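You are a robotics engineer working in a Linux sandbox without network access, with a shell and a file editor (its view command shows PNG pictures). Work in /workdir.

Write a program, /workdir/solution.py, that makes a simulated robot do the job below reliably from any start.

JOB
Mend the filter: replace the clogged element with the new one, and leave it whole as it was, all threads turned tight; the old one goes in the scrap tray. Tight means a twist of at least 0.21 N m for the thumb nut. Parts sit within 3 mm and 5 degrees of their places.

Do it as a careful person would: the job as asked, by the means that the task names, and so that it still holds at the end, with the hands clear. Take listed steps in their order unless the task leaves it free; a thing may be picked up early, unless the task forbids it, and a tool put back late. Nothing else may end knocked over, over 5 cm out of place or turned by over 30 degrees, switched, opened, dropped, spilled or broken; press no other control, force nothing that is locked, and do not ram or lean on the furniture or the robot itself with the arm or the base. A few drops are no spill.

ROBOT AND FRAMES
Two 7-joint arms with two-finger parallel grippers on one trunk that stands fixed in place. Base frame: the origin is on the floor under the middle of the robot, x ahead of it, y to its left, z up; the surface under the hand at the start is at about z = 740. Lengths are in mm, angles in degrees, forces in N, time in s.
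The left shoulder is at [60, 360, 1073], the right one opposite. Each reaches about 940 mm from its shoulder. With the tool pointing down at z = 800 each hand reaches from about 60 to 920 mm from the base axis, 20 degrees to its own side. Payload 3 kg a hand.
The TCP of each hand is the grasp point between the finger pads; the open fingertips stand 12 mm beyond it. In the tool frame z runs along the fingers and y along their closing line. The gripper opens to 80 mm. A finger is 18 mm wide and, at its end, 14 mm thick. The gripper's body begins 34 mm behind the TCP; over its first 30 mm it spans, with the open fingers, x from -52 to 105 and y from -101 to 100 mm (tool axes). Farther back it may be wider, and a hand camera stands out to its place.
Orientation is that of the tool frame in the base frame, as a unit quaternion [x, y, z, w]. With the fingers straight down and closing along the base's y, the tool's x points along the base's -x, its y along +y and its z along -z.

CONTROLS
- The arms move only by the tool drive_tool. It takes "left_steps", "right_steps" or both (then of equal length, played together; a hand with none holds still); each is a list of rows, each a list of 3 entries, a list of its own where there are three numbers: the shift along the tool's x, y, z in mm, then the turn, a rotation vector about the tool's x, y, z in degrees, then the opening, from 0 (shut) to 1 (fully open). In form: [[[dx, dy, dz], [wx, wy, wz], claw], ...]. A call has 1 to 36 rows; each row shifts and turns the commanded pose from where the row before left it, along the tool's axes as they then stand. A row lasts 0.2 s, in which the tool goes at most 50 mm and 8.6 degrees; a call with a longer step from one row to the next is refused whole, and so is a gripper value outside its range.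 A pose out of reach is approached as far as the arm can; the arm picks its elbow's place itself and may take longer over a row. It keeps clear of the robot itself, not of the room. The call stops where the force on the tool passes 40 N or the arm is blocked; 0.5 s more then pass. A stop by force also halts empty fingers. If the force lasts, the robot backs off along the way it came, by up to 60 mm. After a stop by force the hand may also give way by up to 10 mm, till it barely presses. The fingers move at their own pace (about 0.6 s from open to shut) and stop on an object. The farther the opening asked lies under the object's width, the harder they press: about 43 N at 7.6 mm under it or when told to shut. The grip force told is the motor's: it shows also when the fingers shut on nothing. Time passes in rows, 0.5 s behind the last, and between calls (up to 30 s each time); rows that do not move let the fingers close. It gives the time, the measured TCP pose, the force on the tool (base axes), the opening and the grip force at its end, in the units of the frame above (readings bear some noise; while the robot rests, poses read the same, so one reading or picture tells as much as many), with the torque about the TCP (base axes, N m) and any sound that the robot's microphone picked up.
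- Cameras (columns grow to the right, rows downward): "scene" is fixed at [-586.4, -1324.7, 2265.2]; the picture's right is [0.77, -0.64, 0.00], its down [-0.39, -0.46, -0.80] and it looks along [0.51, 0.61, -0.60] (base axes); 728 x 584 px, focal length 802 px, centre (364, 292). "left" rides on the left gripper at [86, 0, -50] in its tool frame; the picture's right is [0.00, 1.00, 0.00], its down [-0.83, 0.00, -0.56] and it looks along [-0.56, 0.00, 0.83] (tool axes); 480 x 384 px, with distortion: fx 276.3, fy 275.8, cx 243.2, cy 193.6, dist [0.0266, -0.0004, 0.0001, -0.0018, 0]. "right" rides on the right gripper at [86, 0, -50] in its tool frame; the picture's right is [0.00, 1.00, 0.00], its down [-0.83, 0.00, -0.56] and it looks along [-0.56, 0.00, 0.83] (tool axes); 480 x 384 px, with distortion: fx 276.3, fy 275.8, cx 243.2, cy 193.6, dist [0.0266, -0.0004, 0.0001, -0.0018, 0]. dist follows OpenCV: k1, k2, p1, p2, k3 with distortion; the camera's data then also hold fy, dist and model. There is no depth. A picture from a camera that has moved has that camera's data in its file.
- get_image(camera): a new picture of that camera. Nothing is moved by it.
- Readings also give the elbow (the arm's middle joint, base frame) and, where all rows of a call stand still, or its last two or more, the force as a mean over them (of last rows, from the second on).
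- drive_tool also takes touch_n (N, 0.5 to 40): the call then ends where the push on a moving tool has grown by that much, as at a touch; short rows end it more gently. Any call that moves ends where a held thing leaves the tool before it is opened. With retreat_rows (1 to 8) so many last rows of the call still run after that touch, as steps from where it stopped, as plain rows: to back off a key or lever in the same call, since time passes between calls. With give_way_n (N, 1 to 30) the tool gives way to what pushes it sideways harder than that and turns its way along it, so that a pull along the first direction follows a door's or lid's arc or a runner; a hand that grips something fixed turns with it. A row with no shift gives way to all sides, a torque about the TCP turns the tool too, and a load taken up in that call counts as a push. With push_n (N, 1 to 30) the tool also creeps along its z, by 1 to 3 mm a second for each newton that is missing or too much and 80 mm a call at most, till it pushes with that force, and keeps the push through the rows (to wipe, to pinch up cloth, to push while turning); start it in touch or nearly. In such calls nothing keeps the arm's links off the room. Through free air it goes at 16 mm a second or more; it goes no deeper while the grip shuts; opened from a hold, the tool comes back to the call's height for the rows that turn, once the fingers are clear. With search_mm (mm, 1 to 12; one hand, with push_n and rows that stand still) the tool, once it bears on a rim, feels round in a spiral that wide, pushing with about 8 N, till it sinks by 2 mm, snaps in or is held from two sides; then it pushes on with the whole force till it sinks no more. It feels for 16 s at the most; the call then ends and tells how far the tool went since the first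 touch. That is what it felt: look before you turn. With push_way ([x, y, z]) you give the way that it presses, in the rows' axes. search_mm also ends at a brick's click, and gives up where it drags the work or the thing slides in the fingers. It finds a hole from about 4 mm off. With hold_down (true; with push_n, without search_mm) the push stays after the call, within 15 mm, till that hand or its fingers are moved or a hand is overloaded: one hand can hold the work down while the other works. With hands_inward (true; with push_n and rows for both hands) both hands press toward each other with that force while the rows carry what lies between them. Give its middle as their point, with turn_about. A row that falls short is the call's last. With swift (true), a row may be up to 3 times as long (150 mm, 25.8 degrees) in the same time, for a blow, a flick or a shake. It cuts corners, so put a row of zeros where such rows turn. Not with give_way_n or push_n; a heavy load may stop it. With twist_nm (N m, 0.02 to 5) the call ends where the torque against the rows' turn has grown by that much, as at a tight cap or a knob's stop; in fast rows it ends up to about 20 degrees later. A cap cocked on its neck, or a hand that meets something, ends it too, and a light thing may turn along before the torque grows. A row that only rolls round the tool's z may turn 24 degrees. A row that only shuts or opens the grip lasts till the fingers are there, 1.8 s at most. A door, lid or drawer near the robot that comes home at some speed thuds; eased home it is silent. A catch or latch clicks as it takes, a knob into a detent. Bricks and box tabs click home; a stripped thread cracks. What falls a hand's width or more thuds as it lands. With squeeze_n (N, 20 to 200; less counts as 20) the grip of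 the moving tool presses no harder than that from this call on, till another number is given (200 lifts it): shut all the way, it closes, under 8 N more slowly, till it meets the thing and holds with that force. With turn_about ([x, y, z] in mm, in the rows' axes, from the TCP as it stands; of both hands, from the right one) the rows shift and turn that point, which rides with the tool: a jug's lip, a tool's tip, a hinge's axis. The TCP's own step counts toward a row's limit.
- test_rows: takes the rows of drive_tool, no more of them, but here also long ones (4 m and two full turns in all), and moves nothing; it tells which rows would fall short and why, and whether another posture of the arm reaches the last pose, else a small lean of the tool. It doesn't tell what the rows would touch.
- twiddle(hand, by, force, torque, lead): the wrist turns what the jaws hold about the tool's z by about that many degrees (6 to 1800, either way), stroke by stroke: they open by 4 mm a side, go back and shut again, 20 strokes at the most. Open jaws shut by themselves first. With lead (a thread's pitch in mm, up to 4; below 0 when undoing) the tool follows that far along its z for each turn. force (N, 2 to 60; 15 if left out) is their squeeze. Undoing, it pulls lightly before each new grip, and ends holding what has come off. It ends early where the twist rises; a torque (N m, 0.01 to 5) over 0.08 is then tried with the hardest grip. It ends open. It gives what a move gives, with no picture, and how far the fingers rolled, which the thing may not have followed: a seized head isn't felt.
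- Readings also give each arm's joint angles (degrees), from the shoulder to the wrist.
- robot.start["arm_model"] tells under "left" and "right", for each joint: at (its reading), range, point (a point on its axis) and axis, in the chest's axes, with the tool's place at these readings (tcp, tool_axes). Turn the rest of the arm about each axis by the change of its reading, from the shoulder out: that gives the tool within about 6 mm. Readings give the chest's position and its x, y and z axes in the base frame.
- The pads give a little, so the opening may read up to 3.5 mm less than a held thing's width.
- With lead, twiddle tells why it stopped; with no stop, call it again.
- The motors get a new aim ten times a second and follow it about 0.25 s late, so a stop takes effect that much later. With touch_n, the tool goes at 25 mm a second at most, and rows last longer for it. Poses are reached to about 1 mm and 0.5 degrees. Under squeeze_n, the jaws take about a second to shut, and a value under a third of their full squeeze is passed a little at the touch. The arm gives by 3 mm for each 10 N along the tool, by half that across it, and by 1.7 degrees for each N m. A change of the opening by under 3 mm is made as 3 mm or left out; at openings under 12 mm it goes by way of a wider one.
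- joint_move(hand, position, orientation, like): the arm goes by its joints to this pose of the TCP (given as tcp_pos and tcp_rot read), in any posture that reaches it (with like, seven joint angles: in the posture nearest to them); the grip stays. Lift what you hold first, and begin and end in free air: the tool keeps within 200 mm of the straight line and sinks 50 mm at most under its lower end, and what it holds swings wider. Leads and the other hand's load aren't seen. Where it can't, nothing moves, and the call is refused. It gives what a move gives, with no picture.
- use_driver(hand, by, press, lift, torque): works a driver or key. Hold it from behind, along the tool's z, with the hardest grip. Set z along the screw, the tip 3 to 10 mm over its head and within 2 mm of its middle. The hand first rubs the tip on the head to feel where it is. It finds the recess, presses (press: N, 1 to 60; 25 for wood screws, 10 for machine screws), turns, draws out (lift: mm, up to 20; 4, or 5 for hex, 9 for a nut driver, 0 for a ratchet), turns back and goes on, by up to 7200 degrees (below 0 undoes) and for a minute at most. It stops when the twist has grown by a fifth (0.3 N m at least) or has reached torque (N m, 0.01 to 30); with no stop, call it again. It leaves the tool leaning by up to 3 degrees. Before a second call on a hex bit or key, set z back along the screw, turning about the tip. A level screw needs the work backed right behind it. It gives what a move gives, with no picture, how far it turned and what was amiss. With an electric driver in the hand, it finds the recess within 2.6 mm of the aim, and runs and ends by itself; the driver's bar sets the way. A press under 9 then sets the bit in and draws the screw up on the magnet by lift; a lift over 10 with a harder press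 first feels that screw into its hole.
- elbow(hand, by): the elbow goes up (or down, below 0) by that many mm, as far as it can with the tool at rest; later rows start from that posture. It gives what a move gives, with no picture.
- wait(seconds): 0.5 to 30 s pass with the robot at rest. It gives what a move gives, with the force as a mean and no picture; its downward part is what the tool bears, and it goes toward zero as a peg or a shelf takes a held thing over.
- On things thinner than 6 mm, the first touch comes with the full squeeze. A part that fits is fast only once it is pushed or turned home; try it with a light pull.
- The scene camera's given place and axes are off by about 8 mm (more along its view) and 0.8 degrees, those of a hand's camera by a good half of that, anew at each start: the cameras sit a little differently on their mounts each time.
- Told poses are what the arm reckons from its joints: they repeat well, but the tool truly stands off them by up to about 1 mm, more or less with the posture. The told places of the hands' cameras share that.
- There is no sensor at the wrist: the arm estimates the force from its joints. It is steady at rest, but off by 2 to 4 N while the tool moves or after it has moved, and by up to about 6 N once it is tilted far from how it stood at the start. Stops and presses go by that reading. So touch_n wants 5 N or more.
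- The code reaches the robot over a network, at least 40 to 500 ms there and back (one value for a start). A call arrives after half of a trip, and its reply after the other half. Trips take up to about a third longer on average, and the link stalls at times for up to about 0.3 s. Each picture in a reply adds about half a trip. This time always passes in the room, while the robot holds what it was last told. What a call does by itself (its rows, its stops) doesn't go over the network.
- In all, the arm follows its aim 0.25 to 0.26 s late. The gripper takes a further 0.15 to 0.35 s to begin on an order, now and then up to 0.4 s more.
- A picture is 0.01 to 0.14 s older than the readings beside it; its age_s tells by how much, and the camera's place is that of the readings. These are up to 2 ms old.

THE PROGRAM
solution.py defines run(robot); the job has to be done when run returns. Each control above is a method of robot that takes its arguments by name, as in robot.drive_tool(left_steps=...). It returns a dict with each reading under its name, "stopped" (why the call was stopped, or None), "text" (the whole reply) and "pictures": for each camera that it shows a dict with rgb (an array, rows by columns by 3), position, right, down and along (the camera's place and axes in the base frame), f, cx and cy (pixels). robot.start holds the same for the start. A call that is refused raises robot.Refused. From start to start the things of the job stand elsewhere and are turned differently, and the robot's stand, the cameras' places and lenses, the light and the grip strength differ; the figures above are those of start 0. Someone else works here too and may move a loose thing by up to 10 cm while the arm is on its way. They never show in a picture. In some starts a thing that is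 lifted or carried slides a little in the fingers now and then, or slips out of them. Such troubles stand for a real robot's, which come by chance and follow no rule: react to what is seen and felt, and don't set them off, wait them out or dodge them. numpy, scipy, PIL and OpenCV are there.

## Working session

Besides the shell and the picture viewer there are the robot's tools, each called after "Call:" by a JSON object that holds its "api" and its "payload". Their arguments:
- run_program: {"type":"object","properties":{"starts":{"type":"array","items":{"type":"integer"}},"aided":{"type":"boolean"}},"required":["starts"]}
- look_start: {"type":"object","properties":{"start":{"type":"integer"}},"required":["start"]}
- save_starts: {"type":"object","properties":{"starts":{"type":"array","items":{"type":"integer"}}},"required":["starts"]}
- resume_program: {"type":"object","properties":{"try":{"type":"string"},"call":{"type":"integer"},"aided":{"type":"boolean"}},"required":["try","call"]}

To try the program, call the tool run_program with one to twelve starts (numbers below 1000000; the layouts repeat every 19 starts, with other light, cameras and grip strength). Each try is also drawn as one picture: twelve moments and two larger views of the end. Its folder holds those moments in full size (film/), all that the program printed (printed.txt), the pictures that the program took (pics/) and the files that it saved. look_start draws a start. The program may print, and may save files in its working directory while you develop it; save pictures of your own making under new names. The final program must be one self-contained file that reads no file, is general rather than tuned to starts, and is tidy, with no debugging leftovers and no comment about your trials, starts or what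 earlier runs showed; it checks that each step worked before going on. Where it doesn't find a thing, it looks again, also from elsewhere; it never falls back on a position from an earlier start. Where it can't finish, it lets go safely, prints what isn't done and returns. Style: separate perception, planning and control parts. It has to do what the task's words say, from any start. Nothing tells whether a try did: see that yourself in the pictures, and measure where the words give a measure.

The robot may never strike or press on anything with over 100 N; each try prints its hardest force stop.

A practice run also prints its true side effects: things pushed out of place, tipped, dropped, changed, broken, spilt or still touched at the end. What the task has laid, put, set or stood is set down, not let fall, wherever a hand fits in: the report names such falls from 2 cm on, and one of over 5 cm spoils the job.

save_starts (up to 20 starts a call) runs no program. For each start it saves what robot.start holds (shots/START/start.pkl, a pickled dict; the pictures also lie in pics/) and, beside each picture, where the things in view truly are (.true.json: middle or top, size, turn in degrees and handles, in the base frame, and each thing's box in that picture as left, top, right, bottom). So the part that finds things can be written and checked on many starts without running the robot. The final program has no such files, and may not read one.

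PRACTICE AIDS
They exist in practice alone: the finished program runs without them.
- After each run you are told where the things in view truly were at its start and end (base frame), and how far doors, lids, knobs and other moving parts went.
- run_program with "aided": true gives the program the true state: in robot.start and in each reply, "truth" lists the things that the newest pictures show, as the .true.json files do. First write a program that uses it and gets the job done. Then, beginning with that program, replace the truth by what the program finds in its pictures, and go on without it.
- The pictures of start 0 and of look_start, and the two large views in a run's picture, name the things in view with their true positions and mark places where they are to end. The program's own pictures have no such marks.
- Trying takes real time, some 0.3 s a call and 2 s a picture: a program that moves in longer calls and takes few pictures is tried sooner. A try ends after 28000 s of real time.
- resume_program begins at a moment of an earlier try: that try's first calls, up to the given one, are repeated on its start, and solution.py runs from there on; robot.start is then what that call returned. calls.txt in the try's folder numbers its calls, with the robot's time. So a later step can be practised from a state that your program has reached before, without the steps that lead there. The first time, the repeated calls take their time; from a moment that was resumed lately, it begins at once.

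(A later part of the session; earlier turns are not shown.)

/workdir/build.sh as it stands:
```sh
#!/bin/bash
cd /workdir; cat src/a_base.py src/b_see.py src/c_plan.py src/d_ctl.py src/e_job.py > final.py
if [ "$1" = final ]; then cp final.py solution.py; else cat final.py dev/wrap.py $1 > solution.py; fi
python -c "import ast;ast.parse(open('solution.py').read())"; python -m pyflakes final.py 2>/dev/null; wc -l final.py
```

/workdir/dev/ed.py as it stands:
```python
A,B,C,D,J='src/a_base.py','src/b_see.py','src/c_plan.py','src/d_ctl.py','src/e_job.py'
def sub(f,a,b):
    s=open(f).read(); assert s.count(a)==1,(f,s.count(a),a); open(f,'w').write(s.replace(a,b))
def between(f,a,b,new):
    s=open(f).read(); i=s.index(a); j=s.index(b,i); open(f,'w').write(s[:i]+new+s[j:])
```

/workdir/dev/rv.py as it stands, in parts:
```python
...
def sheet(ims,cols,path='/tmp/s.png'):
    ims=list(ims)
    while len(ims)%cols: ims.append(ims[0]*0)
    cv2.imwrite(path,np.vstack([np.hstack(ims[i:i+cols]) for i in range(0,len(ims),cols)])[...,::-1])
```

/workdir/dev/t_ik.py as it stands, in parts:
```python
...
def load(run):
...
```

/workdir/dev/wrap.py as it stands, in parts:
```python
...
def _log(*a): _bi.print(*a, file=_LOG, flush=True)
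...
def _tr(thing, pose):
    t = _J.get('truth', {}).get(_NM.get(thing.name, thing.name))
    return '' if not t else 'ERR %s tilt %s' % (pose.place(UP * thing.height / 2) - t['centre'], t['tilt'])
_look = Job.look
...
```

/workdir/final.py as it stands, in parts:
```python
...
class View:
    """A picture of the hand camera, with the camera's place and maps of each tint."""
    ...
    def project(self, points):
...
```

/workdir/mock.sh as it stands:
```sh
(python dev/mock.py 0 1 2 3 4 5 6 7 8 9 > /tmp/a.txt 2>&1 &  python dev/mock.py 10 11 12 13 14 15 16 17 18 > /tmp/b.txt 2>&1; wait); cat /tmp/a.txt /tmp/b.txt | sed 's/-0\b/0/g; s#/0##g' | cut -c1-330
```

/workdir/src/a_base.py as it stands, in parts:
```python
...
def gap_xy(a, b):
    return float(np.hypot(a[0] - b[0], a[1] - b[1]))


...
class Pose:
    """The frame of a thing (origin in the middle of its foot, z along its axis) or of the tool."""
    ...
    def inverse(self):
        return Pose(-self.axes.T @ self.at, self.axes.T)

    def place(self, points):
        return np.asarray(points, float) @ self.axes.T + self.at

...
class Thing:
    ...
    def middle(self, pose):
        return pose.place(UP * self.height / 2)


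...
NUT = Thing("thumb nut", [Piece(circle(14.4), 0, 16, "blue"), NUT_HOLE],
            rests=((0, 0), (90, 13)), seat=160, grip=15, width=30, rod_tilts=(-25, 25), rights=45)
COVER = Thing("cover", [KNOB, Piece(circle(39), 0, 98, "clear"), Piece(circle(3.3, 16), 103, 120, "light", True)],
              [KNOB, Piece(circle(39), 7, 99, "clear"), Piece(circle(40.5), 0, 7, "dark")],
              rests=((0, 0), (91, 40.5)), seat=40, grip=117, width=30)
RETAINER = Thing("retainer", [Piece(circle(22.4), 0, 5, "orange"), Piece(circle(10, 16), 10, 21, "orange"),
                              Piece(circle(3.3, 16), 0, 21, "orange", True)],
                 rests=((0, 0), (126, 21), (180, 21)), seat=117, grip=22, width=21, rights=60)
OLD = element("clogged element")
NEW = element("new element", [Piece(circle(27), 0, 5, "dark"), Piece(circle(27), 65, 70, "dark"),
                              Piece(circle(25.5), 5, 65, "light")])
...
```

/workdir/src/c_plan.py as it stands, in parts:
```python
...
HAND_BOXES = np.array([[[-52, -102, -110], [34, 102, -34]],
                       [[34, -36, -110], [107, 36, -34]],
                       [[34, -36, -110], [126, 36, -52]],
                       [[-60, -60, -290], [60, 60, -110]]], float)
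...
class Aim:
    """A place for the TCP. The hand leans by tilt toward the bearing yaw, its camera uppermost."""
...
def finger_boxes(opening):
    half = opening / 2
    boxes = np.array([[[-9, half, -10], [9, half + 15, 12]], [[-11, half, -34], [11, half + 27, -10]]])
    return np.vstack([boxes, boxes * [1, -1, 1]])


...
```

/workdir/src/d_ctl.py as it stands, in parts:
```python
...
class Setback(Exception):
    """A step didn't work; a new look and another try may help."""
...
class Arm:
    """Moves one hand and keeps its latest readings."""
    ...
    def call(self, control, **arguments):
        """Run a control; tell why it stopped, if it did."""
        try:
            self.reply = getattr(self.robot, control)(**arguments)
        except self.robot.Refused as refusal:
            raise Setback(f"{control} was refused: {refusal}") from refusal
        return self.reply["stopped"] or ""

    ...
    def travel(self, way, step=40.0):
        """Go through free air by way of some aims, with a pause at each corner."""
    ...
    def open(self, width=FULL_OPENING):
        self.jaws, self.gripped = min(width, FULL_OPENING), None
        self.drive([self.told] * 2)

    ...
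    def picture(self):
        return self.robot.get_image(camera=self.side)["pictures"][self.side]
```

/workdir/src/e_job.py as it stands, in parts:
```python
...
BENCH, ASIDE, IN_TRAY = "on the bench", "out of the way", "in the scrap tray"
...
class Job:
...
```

```bash
cd /workdir && kill -- -$(cat /tmp/bash_jobs.1000/23228b7a2cfc/pid); cat > dev/drop.py <<'E'

# ================= practice: let go of parts in mid-carry
_DROP = dict(p={NUT: .35, COVER: .8, RETAINER: .45, OLD: .6, NEW: .8}, done=set(), at=None, rows=0)
_drive = Arm.drive
def _d(self, poses, **options):
    j = _J.get('job')
    if not j or not j.load or options or not self.gripped or self.side != 'left': return _drive(self, poses, **options)
    if 'rng' not in _DROP: _DROP['rng'] = np.random.default_rng(int(abs(j.scene.rod[0] * 1e4 + j.scene.rod[1] * 1e6)))
    rng = _DROP['rng']; key = j.left_to_do[0]
    if key not in _DROP['done'] and key[1] != ASIDE and len(poses) > 5 and gap_xy(poses[-1].at, self.told.at) > 20:
        _DROP['done'].add(key)
        if rng.random() < _DROP['p'][key[0]]:
            k = int(rng.integers(1, len(poses) - 1))
            _drive(self, poses[:k]) if False else None
            rows, told = [], self.told
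            for i, pose in enumerate(poses[:k + 4]):
                step, told = told.inverse() @ pose, pose
                rows.append([step.at.tolist(), np.degrees(Rotation.from_matrix(step.axes).as_rotvec()).tolist(), 0.0 if i < k else (self.gripped + 8) / 80])
            _log('DROP', key[0].name, 'row', k, 'of', len(poses), poses[min(k + 1, len(poses) - 1)].at - j.scene.rod)
            self.call('drive_tool', left_steps=rows); self.told = self.pose; self.gripped = None
            raise Setback('it slipped out of the fingers (practice)')
    return _drive(self, poses, **options)
Arm.drive = _d
_insp = Job.inspect
def _i(self, thing, near, rolls):
    ok = _insp(self, thing, near, rolls)
    if ok: p = self.scene.places[thing]; _log('FOUND', thing.name, (thing.middle(p) - self.scene.rod).round(), 'lean %.0f head %.0f' % (p.lean, p.heading), '%.2f' % p.score, _tr(thing, p))
    return ok
Job.inspect = _i
E
cat > dev/hand.py <<'E'

def run(robot):
    L, R = Arm(robot, 'left'), Arm(robot, 'right'); out = []
    L.travel([Aim(np.array([480., 60, 1200]), 0)])
    for yaw in (0, -90, -170, 90):
        L.travel([Aim(np.array([480., 60, 1200]), yaw)])
        for at, tilt in (((480, -230, 1200), 56), ((480, -140, 1060), 90)):
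            R.travel([Aim(np.array(at, float), 90, -tilt)])
            out.append(dict(pic=R.picture(), tool=(L.pose.at, L.pose.axes), rt=(R.pose.at, R.pose.axes)))
    _pk.dump(out, open('hand.pkl', 'wb'))
E
sed -i 's/pose.place(UP \* thing.height \/ 2) - t/thing.middle(pose) - t/' dev/wrap.py; ./build.sh dev/hand.py
```

```text
1480 final.py
```

Call:
{"api": "run_program", "payload": {"starts": [8], "aided": true}}

```text
start 8: the program crashed; ended at 17 s after 7 calls; force stops 0; side effects: none; picture: runs/016_start8/film.png
truly, at the start (base frame, mm): new element middle [740.0, 142.0, 785.0], turned 110.0 degrees; element retainer middle [710.0, 0.0, 877.0], turned -90.0 degrees; filter cover middle [710.0, 0.0, 850.0], turned -90.0 degrees; thumb nut middle [710.0, 0.0, 918.0], turned -90.0 degrees; clogged element middle [710.0, 0.0, 832.0], turned -90.0 degrees; scrap tray top [700.0, -160.0, 754.0], turned -90.0 degrees
truly, at the end (base frame, mm): new element middle [740.0, 142.0, 785.0], turned 110.0 degrees; element retainer middle [710.0, 0.0, 877.0], turned -90.0 degrees; filter cover middle [710.0, 0.0, 850.0], turned -90.0 degrees; thumb nut middle [710.0, 0.0, 918.0], turned -90.0 degrees; clogged element middle [710.0, 0.0, 832.0], turned -90.0 degrees; scrap tray top [700.0, -160.0, 754.0], turned -90.0 degrees; scrap tray middle [700.0, -160.0, 767.0], turned -90.0 degrees
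Traceback (most recent call last):
  File "solution.py", line 1549, in run
    R.travel([Aim(np.array(at, float), 90, -tilt)])
    ~~~~~~~~^^^^^^^^^^^^^^^^^^^^^^^^^^^^^^^^^^^^^^^
  File "solution.py", line 962, in travel
    raise Setback(f"the hand didn't get through: {stop}")
<run_path>.Setback: the hand didn't get through: fell short
```

```bash
cd /workdir && cut -c1-200 runs/016_start8/log.txt; ls runs/016_start8/pics; python -c "
import cv2,glob,numpy as np
f=sorted(glob.glob('runs/016_start8/pics/*right.png'))[1:]
cv2.imwrite('/tmp/s.png',np.hstack([cv2.resize(cv2.imread(x),None,fx=1.5,fy=1.5) for x in f]))"
```

```text
  #1 t1.8 drive 6  [ 479.9   59.6 1200.1] y0 t-0 e [-0.1 -0.4  0.1] F [-0.8  1.3  0.3] o 80.1 j [15, -9, 19, 109, 3, 79, 33] 
  #2 t5.2 drive 14  [ 479.9 -229.6 1200.2] y90 t-56 e [-0.1  0.4  0.2] F [ 0.6 -1.9  1.7] o 80.1 j [44, -33, -39, 136, 39, 66, -98]  right joints allow a turn about the tool's z of: [220.0, -170.0]
  #4 t7.3 drive 5  [ 479.6 -139.2 1060.3] y90 t-90 e [-0.4  0.8  0.3] F [-0.1 -5.2  1.3] o 80.1 j [80, -8, -77, 145, 88, 82, -144]  right joints allow a turn about the tool's z of: [260.0, -60.0]
  #6 t10.6 drive 12  [ 479.5   59.7 1200.2] y-90 t0 e [-0.5 -0.3  0.2] F [-2.1  0.1 -0.8] o 80.1 j [21, -8, 14, 109, 2, 80, -56] 
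  #7 t17.4 drive 36  [ 479.9 -173.5 1112.1] y-137 t-78 e [ -0.1  36.9 -57.5] F [-3.4 -3.3 -3.2] o 80.1 j [-9, 52, 62, 72, -27, 158, -162]  right hand out of reach, approached as far as the arm can: ro
000_left.json
000_left.png
000_right.json
000_right.png
000_scene.json
000_scene.png
004_right.json
004_right.png
006_right.json
006_right.png
```

View /tmp/s.png

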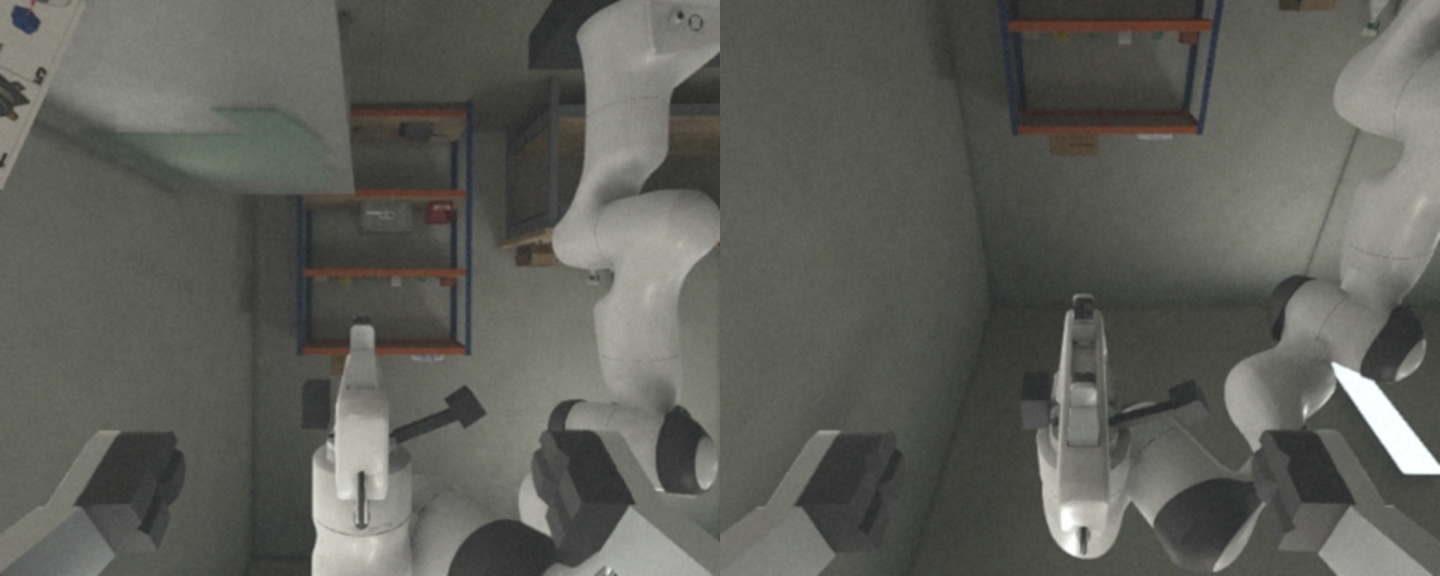

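```bash
cd /workdir && cat > dev/hand.py <<'E'

def run(robot):
    L, R = Arm(robot, 'left'), Arm(robot, 'right'); out = []
    L.travel([Aim(np.array([480., 60, 1150]), 0)])
    R.travel([Aim(np.array([480., -200, 1240]), 90, -56)])
    for yaw in (0, -45, -90, -170, 90):
        L.travel([Aim(np.array([480., 60, 1150]), yaw)])
        out.append(dict(pic=R.picture(), tool=(L.pose.at, L.pose.axes), rt=(R.pose.at, R.pose.axes)))
    _pk.dump(out, open('hand.pkl', 'wb'))
E
./build.sh dev/hand.py
```

```text
1480 final.py
```

Call:
{"api": "run_program", "payload": {"starts": [8], "aided": true}}

```text
start 8: the program ran to its end; ended at 20 s after 11 calls; force stops 0; side effects: none; picture: runs/017_start8/film.png
truly, at the start (base frame, mm): new element middle [740.0, 142.0, 785.0], turned 110.0 degrees; element retainer middle [710.0, 0.0, 877.0], turned -90.0 degrees; filter cover middle [710.0, 0.0, 850.0], turned -90.0 degrees; thumb nut middle [710.0, 0.0, 918.0], turned -90.0 degrees; clogged element middle [710.0, 0.0, 832.0], turned -90.0 degrees; scrap tray top [700.0, -160.0, 754.0], turned -90.0 degrees
truly, at the end (base frame, mm): new element middle [740.0, 142.0, 785.0], turned 110.0 degrees; element retainer middle [710.0, 0.0, 877.0], turned -90.0 degrees; filter cover middle [710.0, 0.0, 850.0], turned -90.0 degrees; thumb nut middle [710.0, 0.0, 918.0], turned -90.0 degrees; clogged element middle [710.0, 0.0, 832.0], turned -90.0 degrees; scrap tray top [700.0, -160.0, 754.0], turned -90.0 degrees
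```

```bash
cd /workdir && cat > dev/t_box.py <<'E'
exec(open('dev/rv.py').read())
import itertools
B=eval(sys.argv[1]) if len(sys.argv)>1 else HAND_BOXES
ims=[]
for o in pickle.load(open('runs/017_start8/hand.pkl','rb')):
    v=View(o['pic'],Pose(*o['rt']),80,Pose(np.zeros(3))); T=Pose(*o['tool']); v.n=0; sc=2.4
    im=np.clip(cv2.resize(v.picture['rgb'],None,fx=sc,fy=sc,interpolation=cv2.INTER_CUBIC)*1.7,0,255).astype(np.uint8)
    for b in list(np.array(B,float))+list(finger_boxes(80)):
        C=np.array(list(itertools.product(*b.T))); uv=(v.project(T.place(C))+.5)*sc-.5
        for i in range(8):
            for k in (1,2,4):
                if not i&k and np.isfinite(uv[[i,i|k]]).all(): cv2.line(im,tuple(uv[i].astype(int)),tuple(uv[i|k].astype(int)),(0,255,0),1)
    ims.append(im[::-1,::-1][100:700,300:860])
sheet([ims[i] for i in (0,2,4)],3)
E
python dev/t_box.py
```

```text
(no output)
```

View /tmp/s.png

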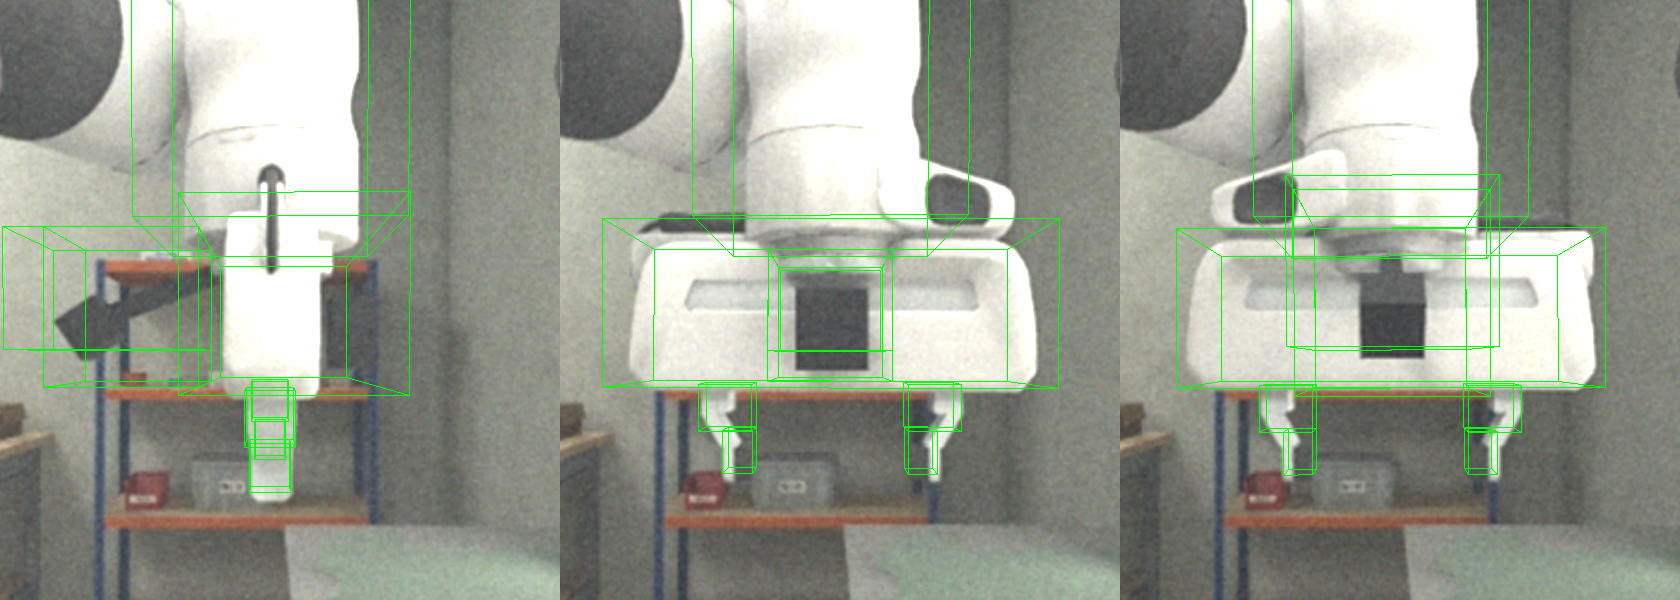

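```bash
cd /workdir && cat > /tmp/e.py <<'E'
exec(open('dev/ed.py').read())
between(C,'HAND_BOXES =','FULL_OPENING =','''HAND_BOXES = np.array([[[-24, -102, -64], [24, 102, -34]], [[-33, -104, -155], [33, 104, -64]],
                       [[-53, -19, -100], [0, 19, -42]], [[0, -18, -100], [106, 18, -43]],
                       [[0, -18, -90], [116, 18, -55]], [[-50, -50, -290], [50, 50, -100]]], float)
''')
E
python /tmp/e.py; ./build.sh; python dev/t_box.py
```

```text
1479 final.py
```

View /tmp/s.png

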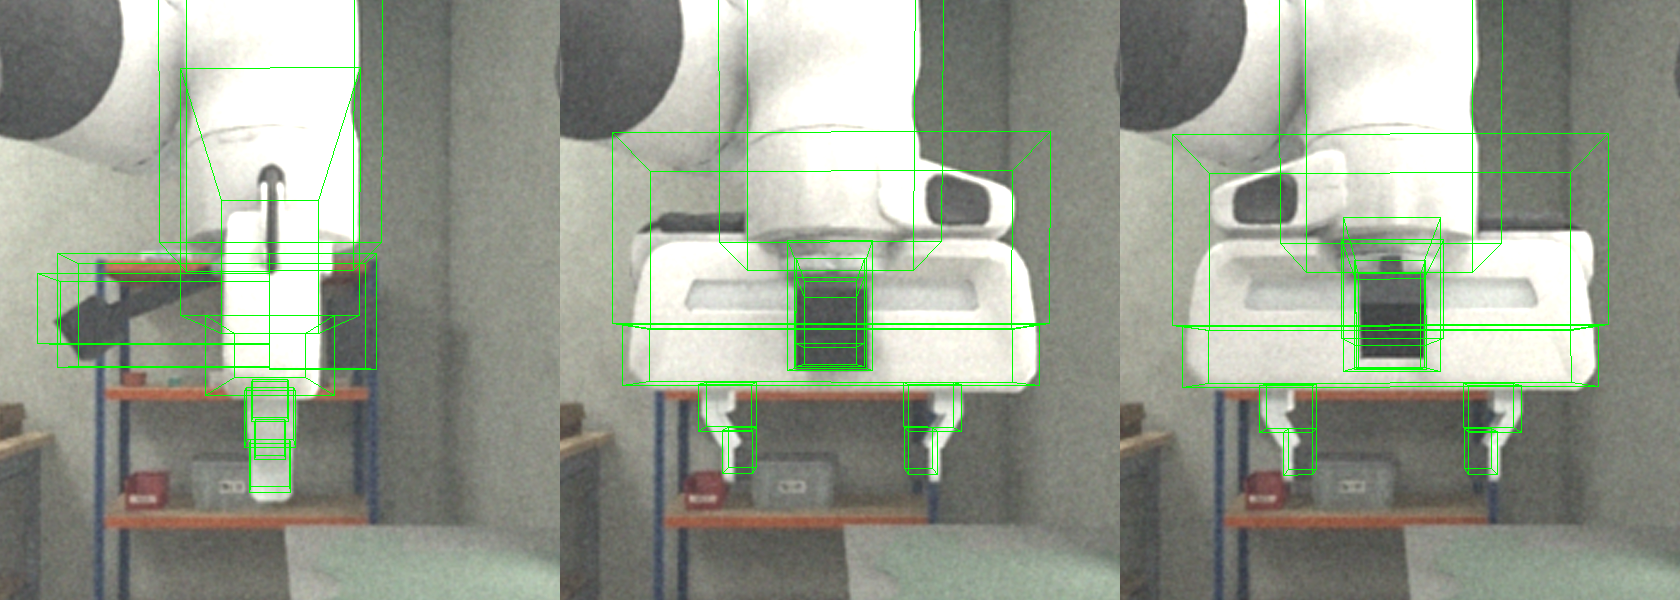

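```bash
cd /workdir && sed -i "s/^            bo(t)$/            raise Stuck('unreachable')/" dev/mock2.py && bash mock.sh | cut -c1-60 | grep -v ' ok '; (timeout 500 python dev/mock2.py 0 50 > /tmp/a.txt 2>&1 & timeout 500 python dev/mock2.py 50 100 > /tmp/b.txt 2>&1; wait); cat /tmp/a.txt /tmp/b.txt | cut -c1-150 | grep -v "carries \(8\|9\|7\|10\) .*\[\]"; cat /tmp/a.txt /tmp/b.txt | wc -l; ./build.sh dev/drop.py
```

```text
0 FAIL (6, 'cover', [94.0, 36.0], 91, -44) carries 6 11s | ["cover: the hand can't get at it"] 0 FAIL unreachable [410.   0.] rows 425 173 room 12 jm 
1 FAIL (3, 'clogged element', [92.0, -31.0], 90, 52) carries 3 17s | ["clogged element: the hand can't get at it"] 1 FAIL unreachable [410.  50.] rows
5 OK (5, 'retainer', [11.0, 113.0], 126, -125) carries 11 11s | ['retainer: blocked by the cover']  
13 FAIL (7, 'thumb nut', [26.0, -61.0], 90, 103) carries 7 3s | ["thumb nut: the hand can't get at it"] 13 FAIL unreachable [760.  50.] rows 534 232 r
14 FAIL (1, 'cover', [131.0, 55.0], 91, -91) carries 1 4s | ["cover: the hand can't get at it"] 14 FAIL unreachable [410.   0.] rows 146 24 room 17 jm
15 FAIL (7, 'thumb nut', [127.0, 37.0], 90, 124) carries 7 6s | ["thumb nut: the hand can't get at it"] 15 FAIL unreachable [410. -50.] rows 518 227 r
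18 FAIL (7, 'thumb nut', [161.0, 92.0], 90, 101) carries 7 5s | ["thumb nut: the hand can't get at it"] 18 FAIL unreachable [410. -50.] rows 510 222 r
21 FAIL (2, 'retainer', [119.0, 74.0], 126, -104) carries 2 6s | ["retainer: the hand can't get at it"] 2 FAIL unreachable [560.  50.] rows 205 52 roo
23 FAIL (0, 'thumb nut', [108.0, 94.0], 90, 46) carries 0 5s | ["thumb nut: the hand can't get at it"] 4 FAIL unreachable [460. 100.] rows 110 0 room 
28 FAIL (5, 'retainer', [121.0, -39.0], 180, -45) carries 5 56s | ["retainer: the hand can't get at it"] 9 FAIL unreachable [460. -50.] rows 387 151 r
30 FAIL (0, 'thumb nut', [84.0, 69.0], 90, 118) carries 0 3s | ["thumb nut: the hand can't get at it"] 11 FAIL unreachable [410.  50.] rows 105 0 room
31 FAIL (4, 'new element', [100.0, -75.0], 0, 0) carries 4 3s | ["new element: the hand can't get at it"] 12 FAIL unreachable [760.  50.] rows 323 102
35 FAIL (0, 'thumb nut', [98.0, 160.0], 90, -67) carries 0 2s | ["thumb nut: the hand can't get at it"] 16 FAIL unreachable [410.   0.] rows 101 0 roo
37 FAIL (1, 'cover', [80.0, 67.0], 91, -57) carries 1 5s | ["cover: the hand can't get at it"] 18 FAIL unreachable [410. -50.] rows 144 20 room 21 jm 
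38 OK (1, 'cover', [-111.0, -64.0], 91, 48) carries 9 11s | ['cover: blocked by the retainer and the clogged element'] 
42 FAIL (0, 'thumb nut', [127.0, -63.0], 90, 133) carries 0 3s | ["thumb nut: the hand can't get at it"] 4 FAIL unreachable [460. 100.] rows 110 0 roo
45 OK (7, 'thumb nut', [-91.0, -62.0], 90, -73) carries 15 10s | ['thumb nut: blocked by the cover and the retainer and the new element']  
51 FAIL (3, 'clogged element', [89.0, 128.0], 90, -75) carries 3 4s | ["clogged element: the hand can't get at it"] 13 FAIL unreachable [760.  50.] ro
52 OK (7, 'thumb nut', [129.0, 5.0], 90, -173) carries 11 10s | ['thumb nut: blocked by the cover']  
55 OK (7, 'thumb nut', [15.0, 121.0], 90, 79) carries 12 12s | ['thumb nut: blocked by the cover']  
56 FAIL (2, 'retainer', [-76.0, -48.0], 126, 129) carries 2 7s | ["retainer: the hand can't get at it"] 18 FAIL unreachable [410. -50.] rows 202 52 ro
59 FAIL (6, 'cover', [105.0, 65.0], 91, -80) carries 6 7s | ["cover: the hand can't get at it"] 2 FAIL unreachable [560.  50.] rows 460 176 room 12 jm
60 OK (1, 'cover', [-122.0, 128.0], 91, -6) carries 9 7s | ['cover: blocked by the new element'] 
65 FAIL (1, 'cover', [115.0, 7.0], 91, -39) carries 1 1s | ["cover: the hand can't get at it"] 8 FAIL unreachable [710.   0.] rows 158 20 room 34 jm 1
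66 OK (7, 'thumb nut', [-84.0, -84.0], 90, 26) carries 12 10s | ['thumb nut: blocked by the clogged element']  
69 FAIL (0, 'thumb nut', [-51.0, -178.0], 90, -77) carries 0 1s | ["thumb nut: the hand can't get at it"] 12 FAIL unreachable [760.  50.] rows 110 0 r
70 OK (5, 'retainer', [61.0, 77.0], 0, 0) carries 11 8s | ['retainer: blocked by the new element']  
71 FAIL (7, 'thumb nut', [-55.0, -62.0], 90, -86) carries 7 6s | ["thumb nut: the hand can't get at it"] 14 FAIL unreachable [410.   0.] rows 531 223 
72 OK (7, 'thumb nut', [114.0, 100.0], 90, 83) carries 16 14s | ['thumb nut: blocked by the cover and the retainer and the new element']  
75 FAIL (5, 'retainer', [98.0, -160.0], 126, -120) carries 5 4s | ["retainer: the hand can't get at it"] 18 FAIL unreachable [410. -50.] rows 382 147 
77 OK (0, 'thumb nut', [-50.0, 85.0], 90, 88) carries 10 9s | ['thumb nut: blocked by the new element and the cover and the retainer and the clogged e
82 FAIL (5, 'retainer', [109.0, -14.0], 126, 78) carries 5 4s | ["retainer: the hand can't get at it"] 6 FAIL unreachable [610.   0.] rows 398 147 roo
85 FAIL (5, 'retainer', [-41.0, -68.0], 126, 83) carries 5 5s | ["retainer: the hand can't get at it"] 9 FAIL unreachable [460. -50.] rows 387 151 roo
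86 FAIL (7, 'thumb nut', [-73.0, 75.0], 90, -138) carries 7 7s | ["thumb nut: the hand can't get at it"] 10 FAIL unreachable [460.   0.] rows 519 233 
88 FAIL (4, 'new element', [110.0, -68.0], 90, 99) carries 4 2s | ["new element: the hand can't get at it"] 12 FAIL unreachable [760.  50.] rows 323 1
89 FAIL (6, 'cover', [105.0, -70.0], 91, 126) carries 6 4s | ["cover: the hand can't get at it"] 13 FAIL unreachable [760.  50.] rows 461 185 room 23 
94 FAIL (0, 'thumb nut', [95.0, 28.0], 90, -100) carries 0 3s | ["thumb nut: the hand can't get at it"] 18 FAIL unreachable [410. -50.] rows 99 0 room
95 OK (3, 'clogged element', [-81.0, 75.0], 90, 81) carries 9 6s | ['clogged element: blocked by the cover'] 
99 FAIL (7, 'thumb nut', [136.0, -24.0], 90, -176) carries 7 9s | ["thumb nut: the hand can't get at it"] 4 FAIL unreachable [460. 100.] rows 543 229 
100
1479 final.py
```

Call:
{"api": "run_program", "payload": {"starts": [0,1,2,3,5,6,7,9,10,12,14,18], "aided": true}}

```text
start 0: the program ran to its end; ended at 737 s after 239 calls; force stops 0; side effects: vf clogged was dropped, not set down; picture: runs/018_start0/film.png
truly, at the start (base frame, mm): new element middle [500.0, -34.0, 785.0], turned -78.0 degrees; element retainer middle [410.0, 0.0, 877.0], turned -90.0 degrees; filter cover middle [410.0, 0.0, 850.0], turned -90.0 degrees; thumb nut middle [410.0, 0.0, 918.0], turned -90.0 degrees; clogged element middle [410.0, 0.0, 832.0], turned -90.0 degrees; scrap tray top [400.0, -160.0, 754.0], turned -90.0 degrees; leaflet middle [682.0, -10.0, 883.0], turned -94.0 degrees; scrap tray middle [400.0, -160.0, 767.0], turned -90.0 degrees
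truly, at the end (base frame, mm): new element middle [410.0, -1.0, 832.0], turned -68.0 degrees; element retainer middle [410.0, 0.0, 877.0], turned -135.0 degrees; filter cover middle [410.0, 0.0, 850.0], turned -91.0 degrees; thumb nut middle [866.0, 926.0, 758.0], turned 76.0 degrees; clogged element middle [403.0, -166.0, 789.0], turned -88.0 degrees; scrap tray top [400.0, -160.0, 754.0], turned -90.0 degrees
Stopped: the thumb nut is lost. Not done: thumb nut screwed tight.

start 1: the program ran to its end; ended at 815 s after 333 calls; force stops 0; side effects: none; picture: runs/018_start1/film.png
truly, at the start (base frame, mm): new element middle [344.0, 222.0, 785.0], turned -101.0 degrees; element retainer middle [410.0, 50.0, 877.0], turned -90.0 degrees; filter cover middle [410.0, 50.0, 850.0], turned -90.0 degrees; thumb nut middle [410.0, 50.0, 918.0], turned -90.0 degrees; clogged element middle [410.0, 50.0, 832.0], turned -90.0 degrees; scrap tray top [400.0, -110.0, 754.0], turned -90.0 degrees; leaflet middle [657.0, 59.0, 883.0], turned -103.0 degrees
truly, at the end (base frame, mm): new element middle [410.0, 50.0, 832.0], turned -103.0 degrees; element retainer middle [376.0, 130.0, 764.0], turned -139.0 degrees; filter cover middle [469.0, 259.0, 810.0], turned -91.0 degrees; thumb nut middle [471.0, 171.0, 758.0], turned -60.0 degrees; clogged element middle [402.0, -111.0, 789.0], turned -88.0 degrees; scrap tray top [400.0, -110.0, 754.0], turned -90.0 degrees; leaflet middle [657.0, 59.0, 883.0], turned -103.0 degrees; scrap tray middle [400.0, -110.0, 767.0], turned -90.0 degrees
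Stopped: the retainer couldn't be put on the filter. Not done: retainer on the filter, cover on the filter, thumb nut screwed tight.

start 2: the program ran to its end; ended at 815 s after 293 calls; force stops 0; side effects: none; picture: runs/018_start2/film.png
truly, at the start (base frame, mm): new element middle [600.0, 178.0, 785.0], turned 133.0 degrees; element retainer middle [560.0, 50.0, 877.0], turned -90.0 degrees; filter cover middle [560.0, 50.0, 850.0], turned -90.0 degrees; thumb nut middle [560.0, 50.0, 918.0], turned -90.0 degrees; clogged element middle [560.0, 50.0, 832.0], turned -90.0 degrees; scrap tray top [550.0, -110.0, 754.0], turned -90.0 degrees
truly, at the end (base frame, mm): new element middle [560.0, 50.0, 832.0], turned 139.0 degrees; element retainer middle [560.0, 50.0, 877.0], turned -96.0 degrees; filter cover middle [560.0, 51.0, 850.0], turned 82.0 degrees; thumb nut middle [560.0, 50.0, 918.0], turned -148.0 degrees; clogged element middle [552.0, -110.0, 789.0], turned 81.0 degrees; scrap tray top [550.0, -114.0, 754.0], turned -90.0 degrees; leaflet middle [809.0, 97.0, 883.0], turned -78.0 degrees; scrap tray middle [550.0, -114.0, 767.0], turned -90.0 degrees
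The filter is mended, and the clogged element is in the scrap tray.

start 3: the program ran to its end; ended at 807 s after 263 calls; force stops 0; side effects: none; picture: runs/018_start3/film.png
truly, at the start (base frame, mm): new element middle [431.0, 149.0, 785.0], turned -147.0 degrees; element retainer middle [460.0, 0.0, 877.0], turned -90.0 degrees; filter cover middle [460.0, 0.0, 850.0], turned -90.0 degrees; thumb nut middle [460.0, 0.0, 918.0], turned -90.0 degrees; clogged element middle [460.0, 0.0, 832.0], turned -90.0 degrees; scrap tray top [450.0, -160.0, 754.0], turned -90.0 degrees; leaflet middle [719.0, 111.0, 883.0], turned -90.0 degrees; scrap tray middle [450.0, -160.0, 767.0], turned -90.0 degrees
truly, at the end (base frame, mm): new element middle [426.0, 157.0, 785.0], turned -146.0 degrees; element retainer middle [460.0, 0.0, 877.0], turned -90.0 degrees; filter cover middle [564.0, 156.0, 791.0], turned 179.0 degrees; thumb nut middle [515.0, 120.0, 758.0], turned -59.0 degrees; clogged element middle [460.0, 0.0, 832.0], turned -90.0 degrees; scrap tray top [450.0, -160.0, 754.0], turned -90.0 degrees; leaflet middle [727.0, 112.0, 883.0], turned -89.0 degrees; scrap tray middle [450.0, -160.0, 767.0], turned -90.0 degrees
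Stopped: the cover couldn't be put on the bench. Not done: cover on the bench, retainer on the bench, clogged element in the scrap tray, new element on the filter, retainer on the filter, cover on the filter, thumb nut screwed tight.

start 5: the program ran to its end; ended at 774 s after 263 calls; force stops 0; side effects: none; picture: runs/018_start5/film.png
truly, at the start (base frame, mm): new element middle [330.0, -128.0, 785.0], turned -5.0 degrees; element retainer middle [460.0, -100.0, 877.0], turned -90.0 degrees; filter cover middle [460.0, -100.0, 850.0], turned -90.0 degrees; thumb nut middle [460.0, -100.0, 918.0], turned -90.0 degrees; clogged element middle [460.0, -100.0, 832.0], turned -90.0 degrees; scrap tray top [450.0, -260.0, 754.0], turned -90.0 degrees; leaflet middle [672.0, -50.0, 883.0], turned -88.0 degrees; scrap tray middle [450.0, -260.0, 767.0], turned -90.0 degrees
truly, at the end (base frame, mm): new element middle [461.0, -100.0, 832.0], turned -7.0 degrees; element retainer middle [460.0, -100.0, 877.0], turned -153.0 degrees; filter cover middle [459.0, -100.0, 850.0], turned -107.0 degrees; thumb nut middle [460.0, -100.0, 918.0], turned -14.0 degrees; clogged element middle [453.0, -263.0, 789.0], turned -85.0 degrees; scrap tray top [450.0, -260.0, 754.0], turned -90.0 degrees; leaflet middle [672.0, -50.0, 883.0], turned -88.0 degrees; scrap tray middle [450.0, -260.0, 767.0], turned -90.0 degrees
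The filter is mended, and the clogged element is in the scrap tray.

start 6: the program ran to its end; ended at 792 s after 252 calls; force stops 1, the hardest at 40 N; side effects: none; picture: runs/018_start6/film.png
truly, at the start (base frame, mm): new element middle [650.0, 144.0, 785.0], turned -121.0 degrees; element retainer middle [610.0, 0.0, 877.0], turned -90.0 degrees; filter cover middle [610.0, 0.0, 850.0], turned -90.0 degrees; thumb nut middle [610.0, 0.0, 918.0], turned -90.0 degrees; clogged element middle [610.0, 0.0, 832.0], turned -90.0 degrees; scrap tray top [600.0, -160.0, 754.0], turned -90.0 degrees; scrap tray middle [600.0, -160.0, 767.0], turned -90.0 degrees
truly, at the end (base frame, mm): new element middle [610.0, 0.0, 832.0], turned -106.0 degrees; element retainer middle [611.0, 0.0, 877.0], turned 148.0 degrees; filter cover middle [610.0, -1.0, 850.0], turned -81.0 degrees; thumb nut middle [610.0, 0.0, 918.0], turned 46.0 degrees; clogged element middle [603.0, -162.0, 789.0], turned -129.0 degrees; scrap tray top [600.0, -160.0, 754.0], turned -90.0 degrees; scrap tray middle [600.0, -160.0, 767.0], turned -90.0 degrees; leaflet middle [956.0, 37.0, 883.0], turned -86.0 degrees
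The filter is mended, and the clogged element is in the scrap tray.

start 7: the program ran to its end; ended at 590 s after 275 calls; force stops 0; side effects: vf clogged on the floor; vf clogged was dropped, not set down; picture: runs/018_start7/film.png
truly, at the start (base frame, mm): new element middle [403.0, 114.0, 785.0], turned -8.0 degrees; element retainer middle [410.0, 0.0, 877.0], turned -90.0 degrees; filter cover middle [410.0, 0.0, 850.0], turned -90.0 degrees; thumb nut middle [410.0, 0.0, 918.0], turned -90.0 degrees; clogged element middle [410.0, 0.0, 832.0], turned -90.0 degrees; scrap tray top [400.0, -160.0, 754.0], turned -90.0 degrees; leaflet middle [705.0, 19.0, 883.0], turned -83.0 degrees; scrap tray middle [400.0, -160.0, 767.0], turned -90.0 degrees
truly, at the end (base frame, mm): filter cover middle [451.0, 220.0, 810.0], turned -93.0 degrees; scrap tray middle [400.0, -160.0, 767.0], turned -90.0 degrees; black plug middle [348.0, -555.0, 747.0], turned -90.0 degrees; black lead middle [511.0, -555.0, 743.0]
Stopped: the clogged element couldn't be put in the scrap tray. Not done: clogged element in the scrap tray, new element on the filter, retainer on the filter, cover on the filter, thumb nut screwed tight.
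The hand isn't clear: the hand didn't get through: fell short

start 9: the program ran to its end; ended at 2679 s after 369 calls; force stops 0; side effects: none; picture: runs/018_start9/film.png
truly, at the start (base frame, mm): new element middle [439.0, 105.0, 785.0], turned 144.0 degrees; element retainer middle [460.0, -50.0, 877.0], turned -90.0 degrees; filter cover middle [460.0, -50.0, 850.0], turned -90.0 degrees; thumb nut middle [460.0, -50.0, 918.0], turned -90.0 degrees; clogged element middle [460.0, -50.0, 832.0], turned -90.0 degrees; scrap tray top [450.0, -210.0, 754.0], turned -90.0 degrees; leaflet middle [687.0, 76.0, 883.0], turned -85.0 degrees
truly, at the end (base frame, mm): new element middle [460.0, -50.0, 832.0], turned 147.0 degrees; element retainer middle [461.0, -50.0, 877.0], turned -91.0 degrees; filter cover middle [460.0, -49.0, 850.0], turned -72.0 degrees; thumb nut middle [459.0, -50.0, 918.0], turned 79.0 degrees; clogged element middle [451.0, -211.0, 789.0], turned -86.0 degrees; scrap tray top [450.0, -210.0, 754.0], turned -90.0 degrees; leaflet middle [688.0, 76.0, 883.0], turned -86.0 degrees; scrap tray middle [450.0, -210.0, 767.0], turned -90.0 degrees
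Stopped: the nut didn't get tight. Not done: thumb nut screwed tight.

start 10: the program ran to its end; ended at 858 s after 297 calls; force stops 1, the hardest at 40 N; side effects: none; picture: runs/018_start10/film.png
truly, at the start (base frame, mm): new element middle [345.0, 157.0, 785.0], turned -159.0 degrees; element retainer middle [460.0, 0.0, 877.0], turned -90.0 degrees; filter cover middle [460.0, 0.0, 850.0], turned -90.0 degrees; thumb nut middle [460.0, 0.0, 918.0], turned -90.0 degrees; clogged element middle [460.0, 0.0, 832.0], turned -90.0 degrees; scrap tray top [450.0, -160.0, 754.0], turned -90.0 degrees
truly, at the end (base frame, mm): new element middle [459.0, 0.0, 832.0], turned -170.0 degrees; element retainer middle [460.0, 1.0, 877.0], turned -117.0 degrees; filter cover middle [461.0, 0.0, 850.0], turned -92.0 degrees; thumb nut middle [460.0, 0.0, 918.0], turned -13.0 degrees; clogged element middle [452.0, -163.0, 789.0], turned -60.0 degrees; scrap tray top [450.0, -160.0, 754.0], turned -90.0 degrees; scrap tray middle [450.0, -160.0, 767.0], turned -90.0 degrees; leaflet middle [763.0, 39.0, 883.0], turned -97.0 degrees
The filter is mended, and the clogged element is in the scrap tray.

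start 12: the program ran to its end; ended at 814 s after 258 calls; force stops 0; side effects: vf clogged was dropped, not set down; picture: runs/018_start12/film.png
truly, at the start (base frame, mm): new element middle [785.0, 174.0, 785.0], turned 121.0 degrees; element retainer middle [760.0, 50.0, 877.0], turned -90.0 degrees; filter cover middle [760.0, 50.0, 850.0], turned -90.0 degrees; thumb nut middle [760.0, 50.0, 918.0], turned -90.0 degrees; clogged element middle [760.0, 50.0, 832.0], turned -90.0 degrees; scrap tray top [750.0, -110.0, 754.0], turned -90.0 degrees; scrap tray middle [750.0, -110.0, 767.0], turned -90.0 degrees
truly, at the end (base frame, mm): new element middle [761.0, 51.0, 832.0], turned 127.0 degrees; element retainer middle [761.0, 50.0, 877.0], turned -139.0 degrees; filter cover middle [760.0, 50.0, 850.0], turned -77.0 degrees; thumb nut middle [760.0, 50.0, 918.0], turned -131.0 degrees; clogged element middle [750.0, -127.0, 781.0], turned -180.0 degrees; scrap tray top [750.0, -111.0, 754.0], turned -90.0 degrees; scrap tray middle [750.0, -111.0, 767.0], turned -90.0 degrees; leaflet middle [1048.0, 62.0, 883.0], turned -106.0 degrees
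The filter is mended, and the clogged element is in the scrap tray.

start 14: the program ran to its end; ended at 812 s after 244 calls; force stops 0; side effects: vf clogged was dropped, not set down; picture: runs/018_start14/film.png
truly, at the start (base frame, mm): new element middle [401.0, 97.0, 785.0], turned 51.0 degrees; element retainer middle [410.0, 0.0, 877.0], turned -90.0 degrees; filter cover middle [410.0, 0.0, 850.0], turned -90.0 degrees; thumb nut middle [410.0, 0.0, 918.0], turned -90.0 degrees; clogged element middle [410.0, 0.0, 832.0], turned -90.0 degrees; scrap tray top [400.0, -160.0, 754.0], turned -90.0 degrees; leaflet middle [680.0, 70.0, 883.0], turned -81.0 degrees; scrap tray middle [400.0, -160.0, 767.0], turned -90.0 degrees
truly, at the end (base frame, mm): new element middle [411.0, 0.0, 832.0], turned -140.0 degrees; element retainer middle [410.0, 0.0, 877.0], turned -118.0 degrees; filter cover middle [411.0, 0.0, 850.0], turned -133.0 degrees; thumb nut middle [410.0, 0.0, 918.0], turned -60.0 degrees; clogged element middle [403.0, -167.0, 781.0], turned 0.0 degrees; scrap tray top [400.0, -160.0, 754.0], turned -90.0 degrees; scrap tray middle [400.0, -160.0, 767.0], turned -90.0 degrees; leaflet middle [678.0, 61.0, 883.0], turned -81.0 degrees
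The filter is mended, and the clogged element is in the scrap tray.

start 18: the program ran to its end; ended at 702 s after 227 calls; force stops 0; side effects: vf clogged was dropped, not set down; picture: runs/018_start18/film.png
truly, at the start (base frame, mm): new element middle [379.0, 79.0, 785.0], turned -36.0 degrees; element retainer middle [410.0, -50.0, 877.0], turned -90.0 degrees; filter cover middle [410.0, -50.0, 850.0], turned -90.0 degrees; thumb nut middle [410.0, -50.0, 918.0], turned -90.0 degrees; clogged element middle [410.0, -50.0, 832.0], turned -90.0 degrees; scrap tray top [400.0, -210.0, 754.0], turned -90.0 degrees; leaflet middle [663.0, -53.0, 883.0], turned -101.0 degrees; scrap tray middle [400.0, -210.0, 767.0], turned -90.0 degrees
truly, at the end (base frame, mm): new element middle [410.0, -51.0, 832.0], turned 21.0 degrees; element retainer middle [410.0, -50.0, 877.0], turned -102.0 degrees; filter cover middle [409.0, -50.0, 850.0], turned -100.0 degrees; thumb nut middle [410.0, -50.0, 918.0], turned 26.0 degrees; clogged element middle [399.0, -218.0, 789.0], turned -100.0 degrees; scrap tray top [400.0, -210.0, 754.0], turned -90.0 degrees; leaflet middle [663.0, -53.0, 883.0], turned -101.0 degrees; scrap tray middle [400.0, -210.0, 767.0], turned -90.0 degrees
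The filter is mended, and the clogged element is in the scrap tray.
```

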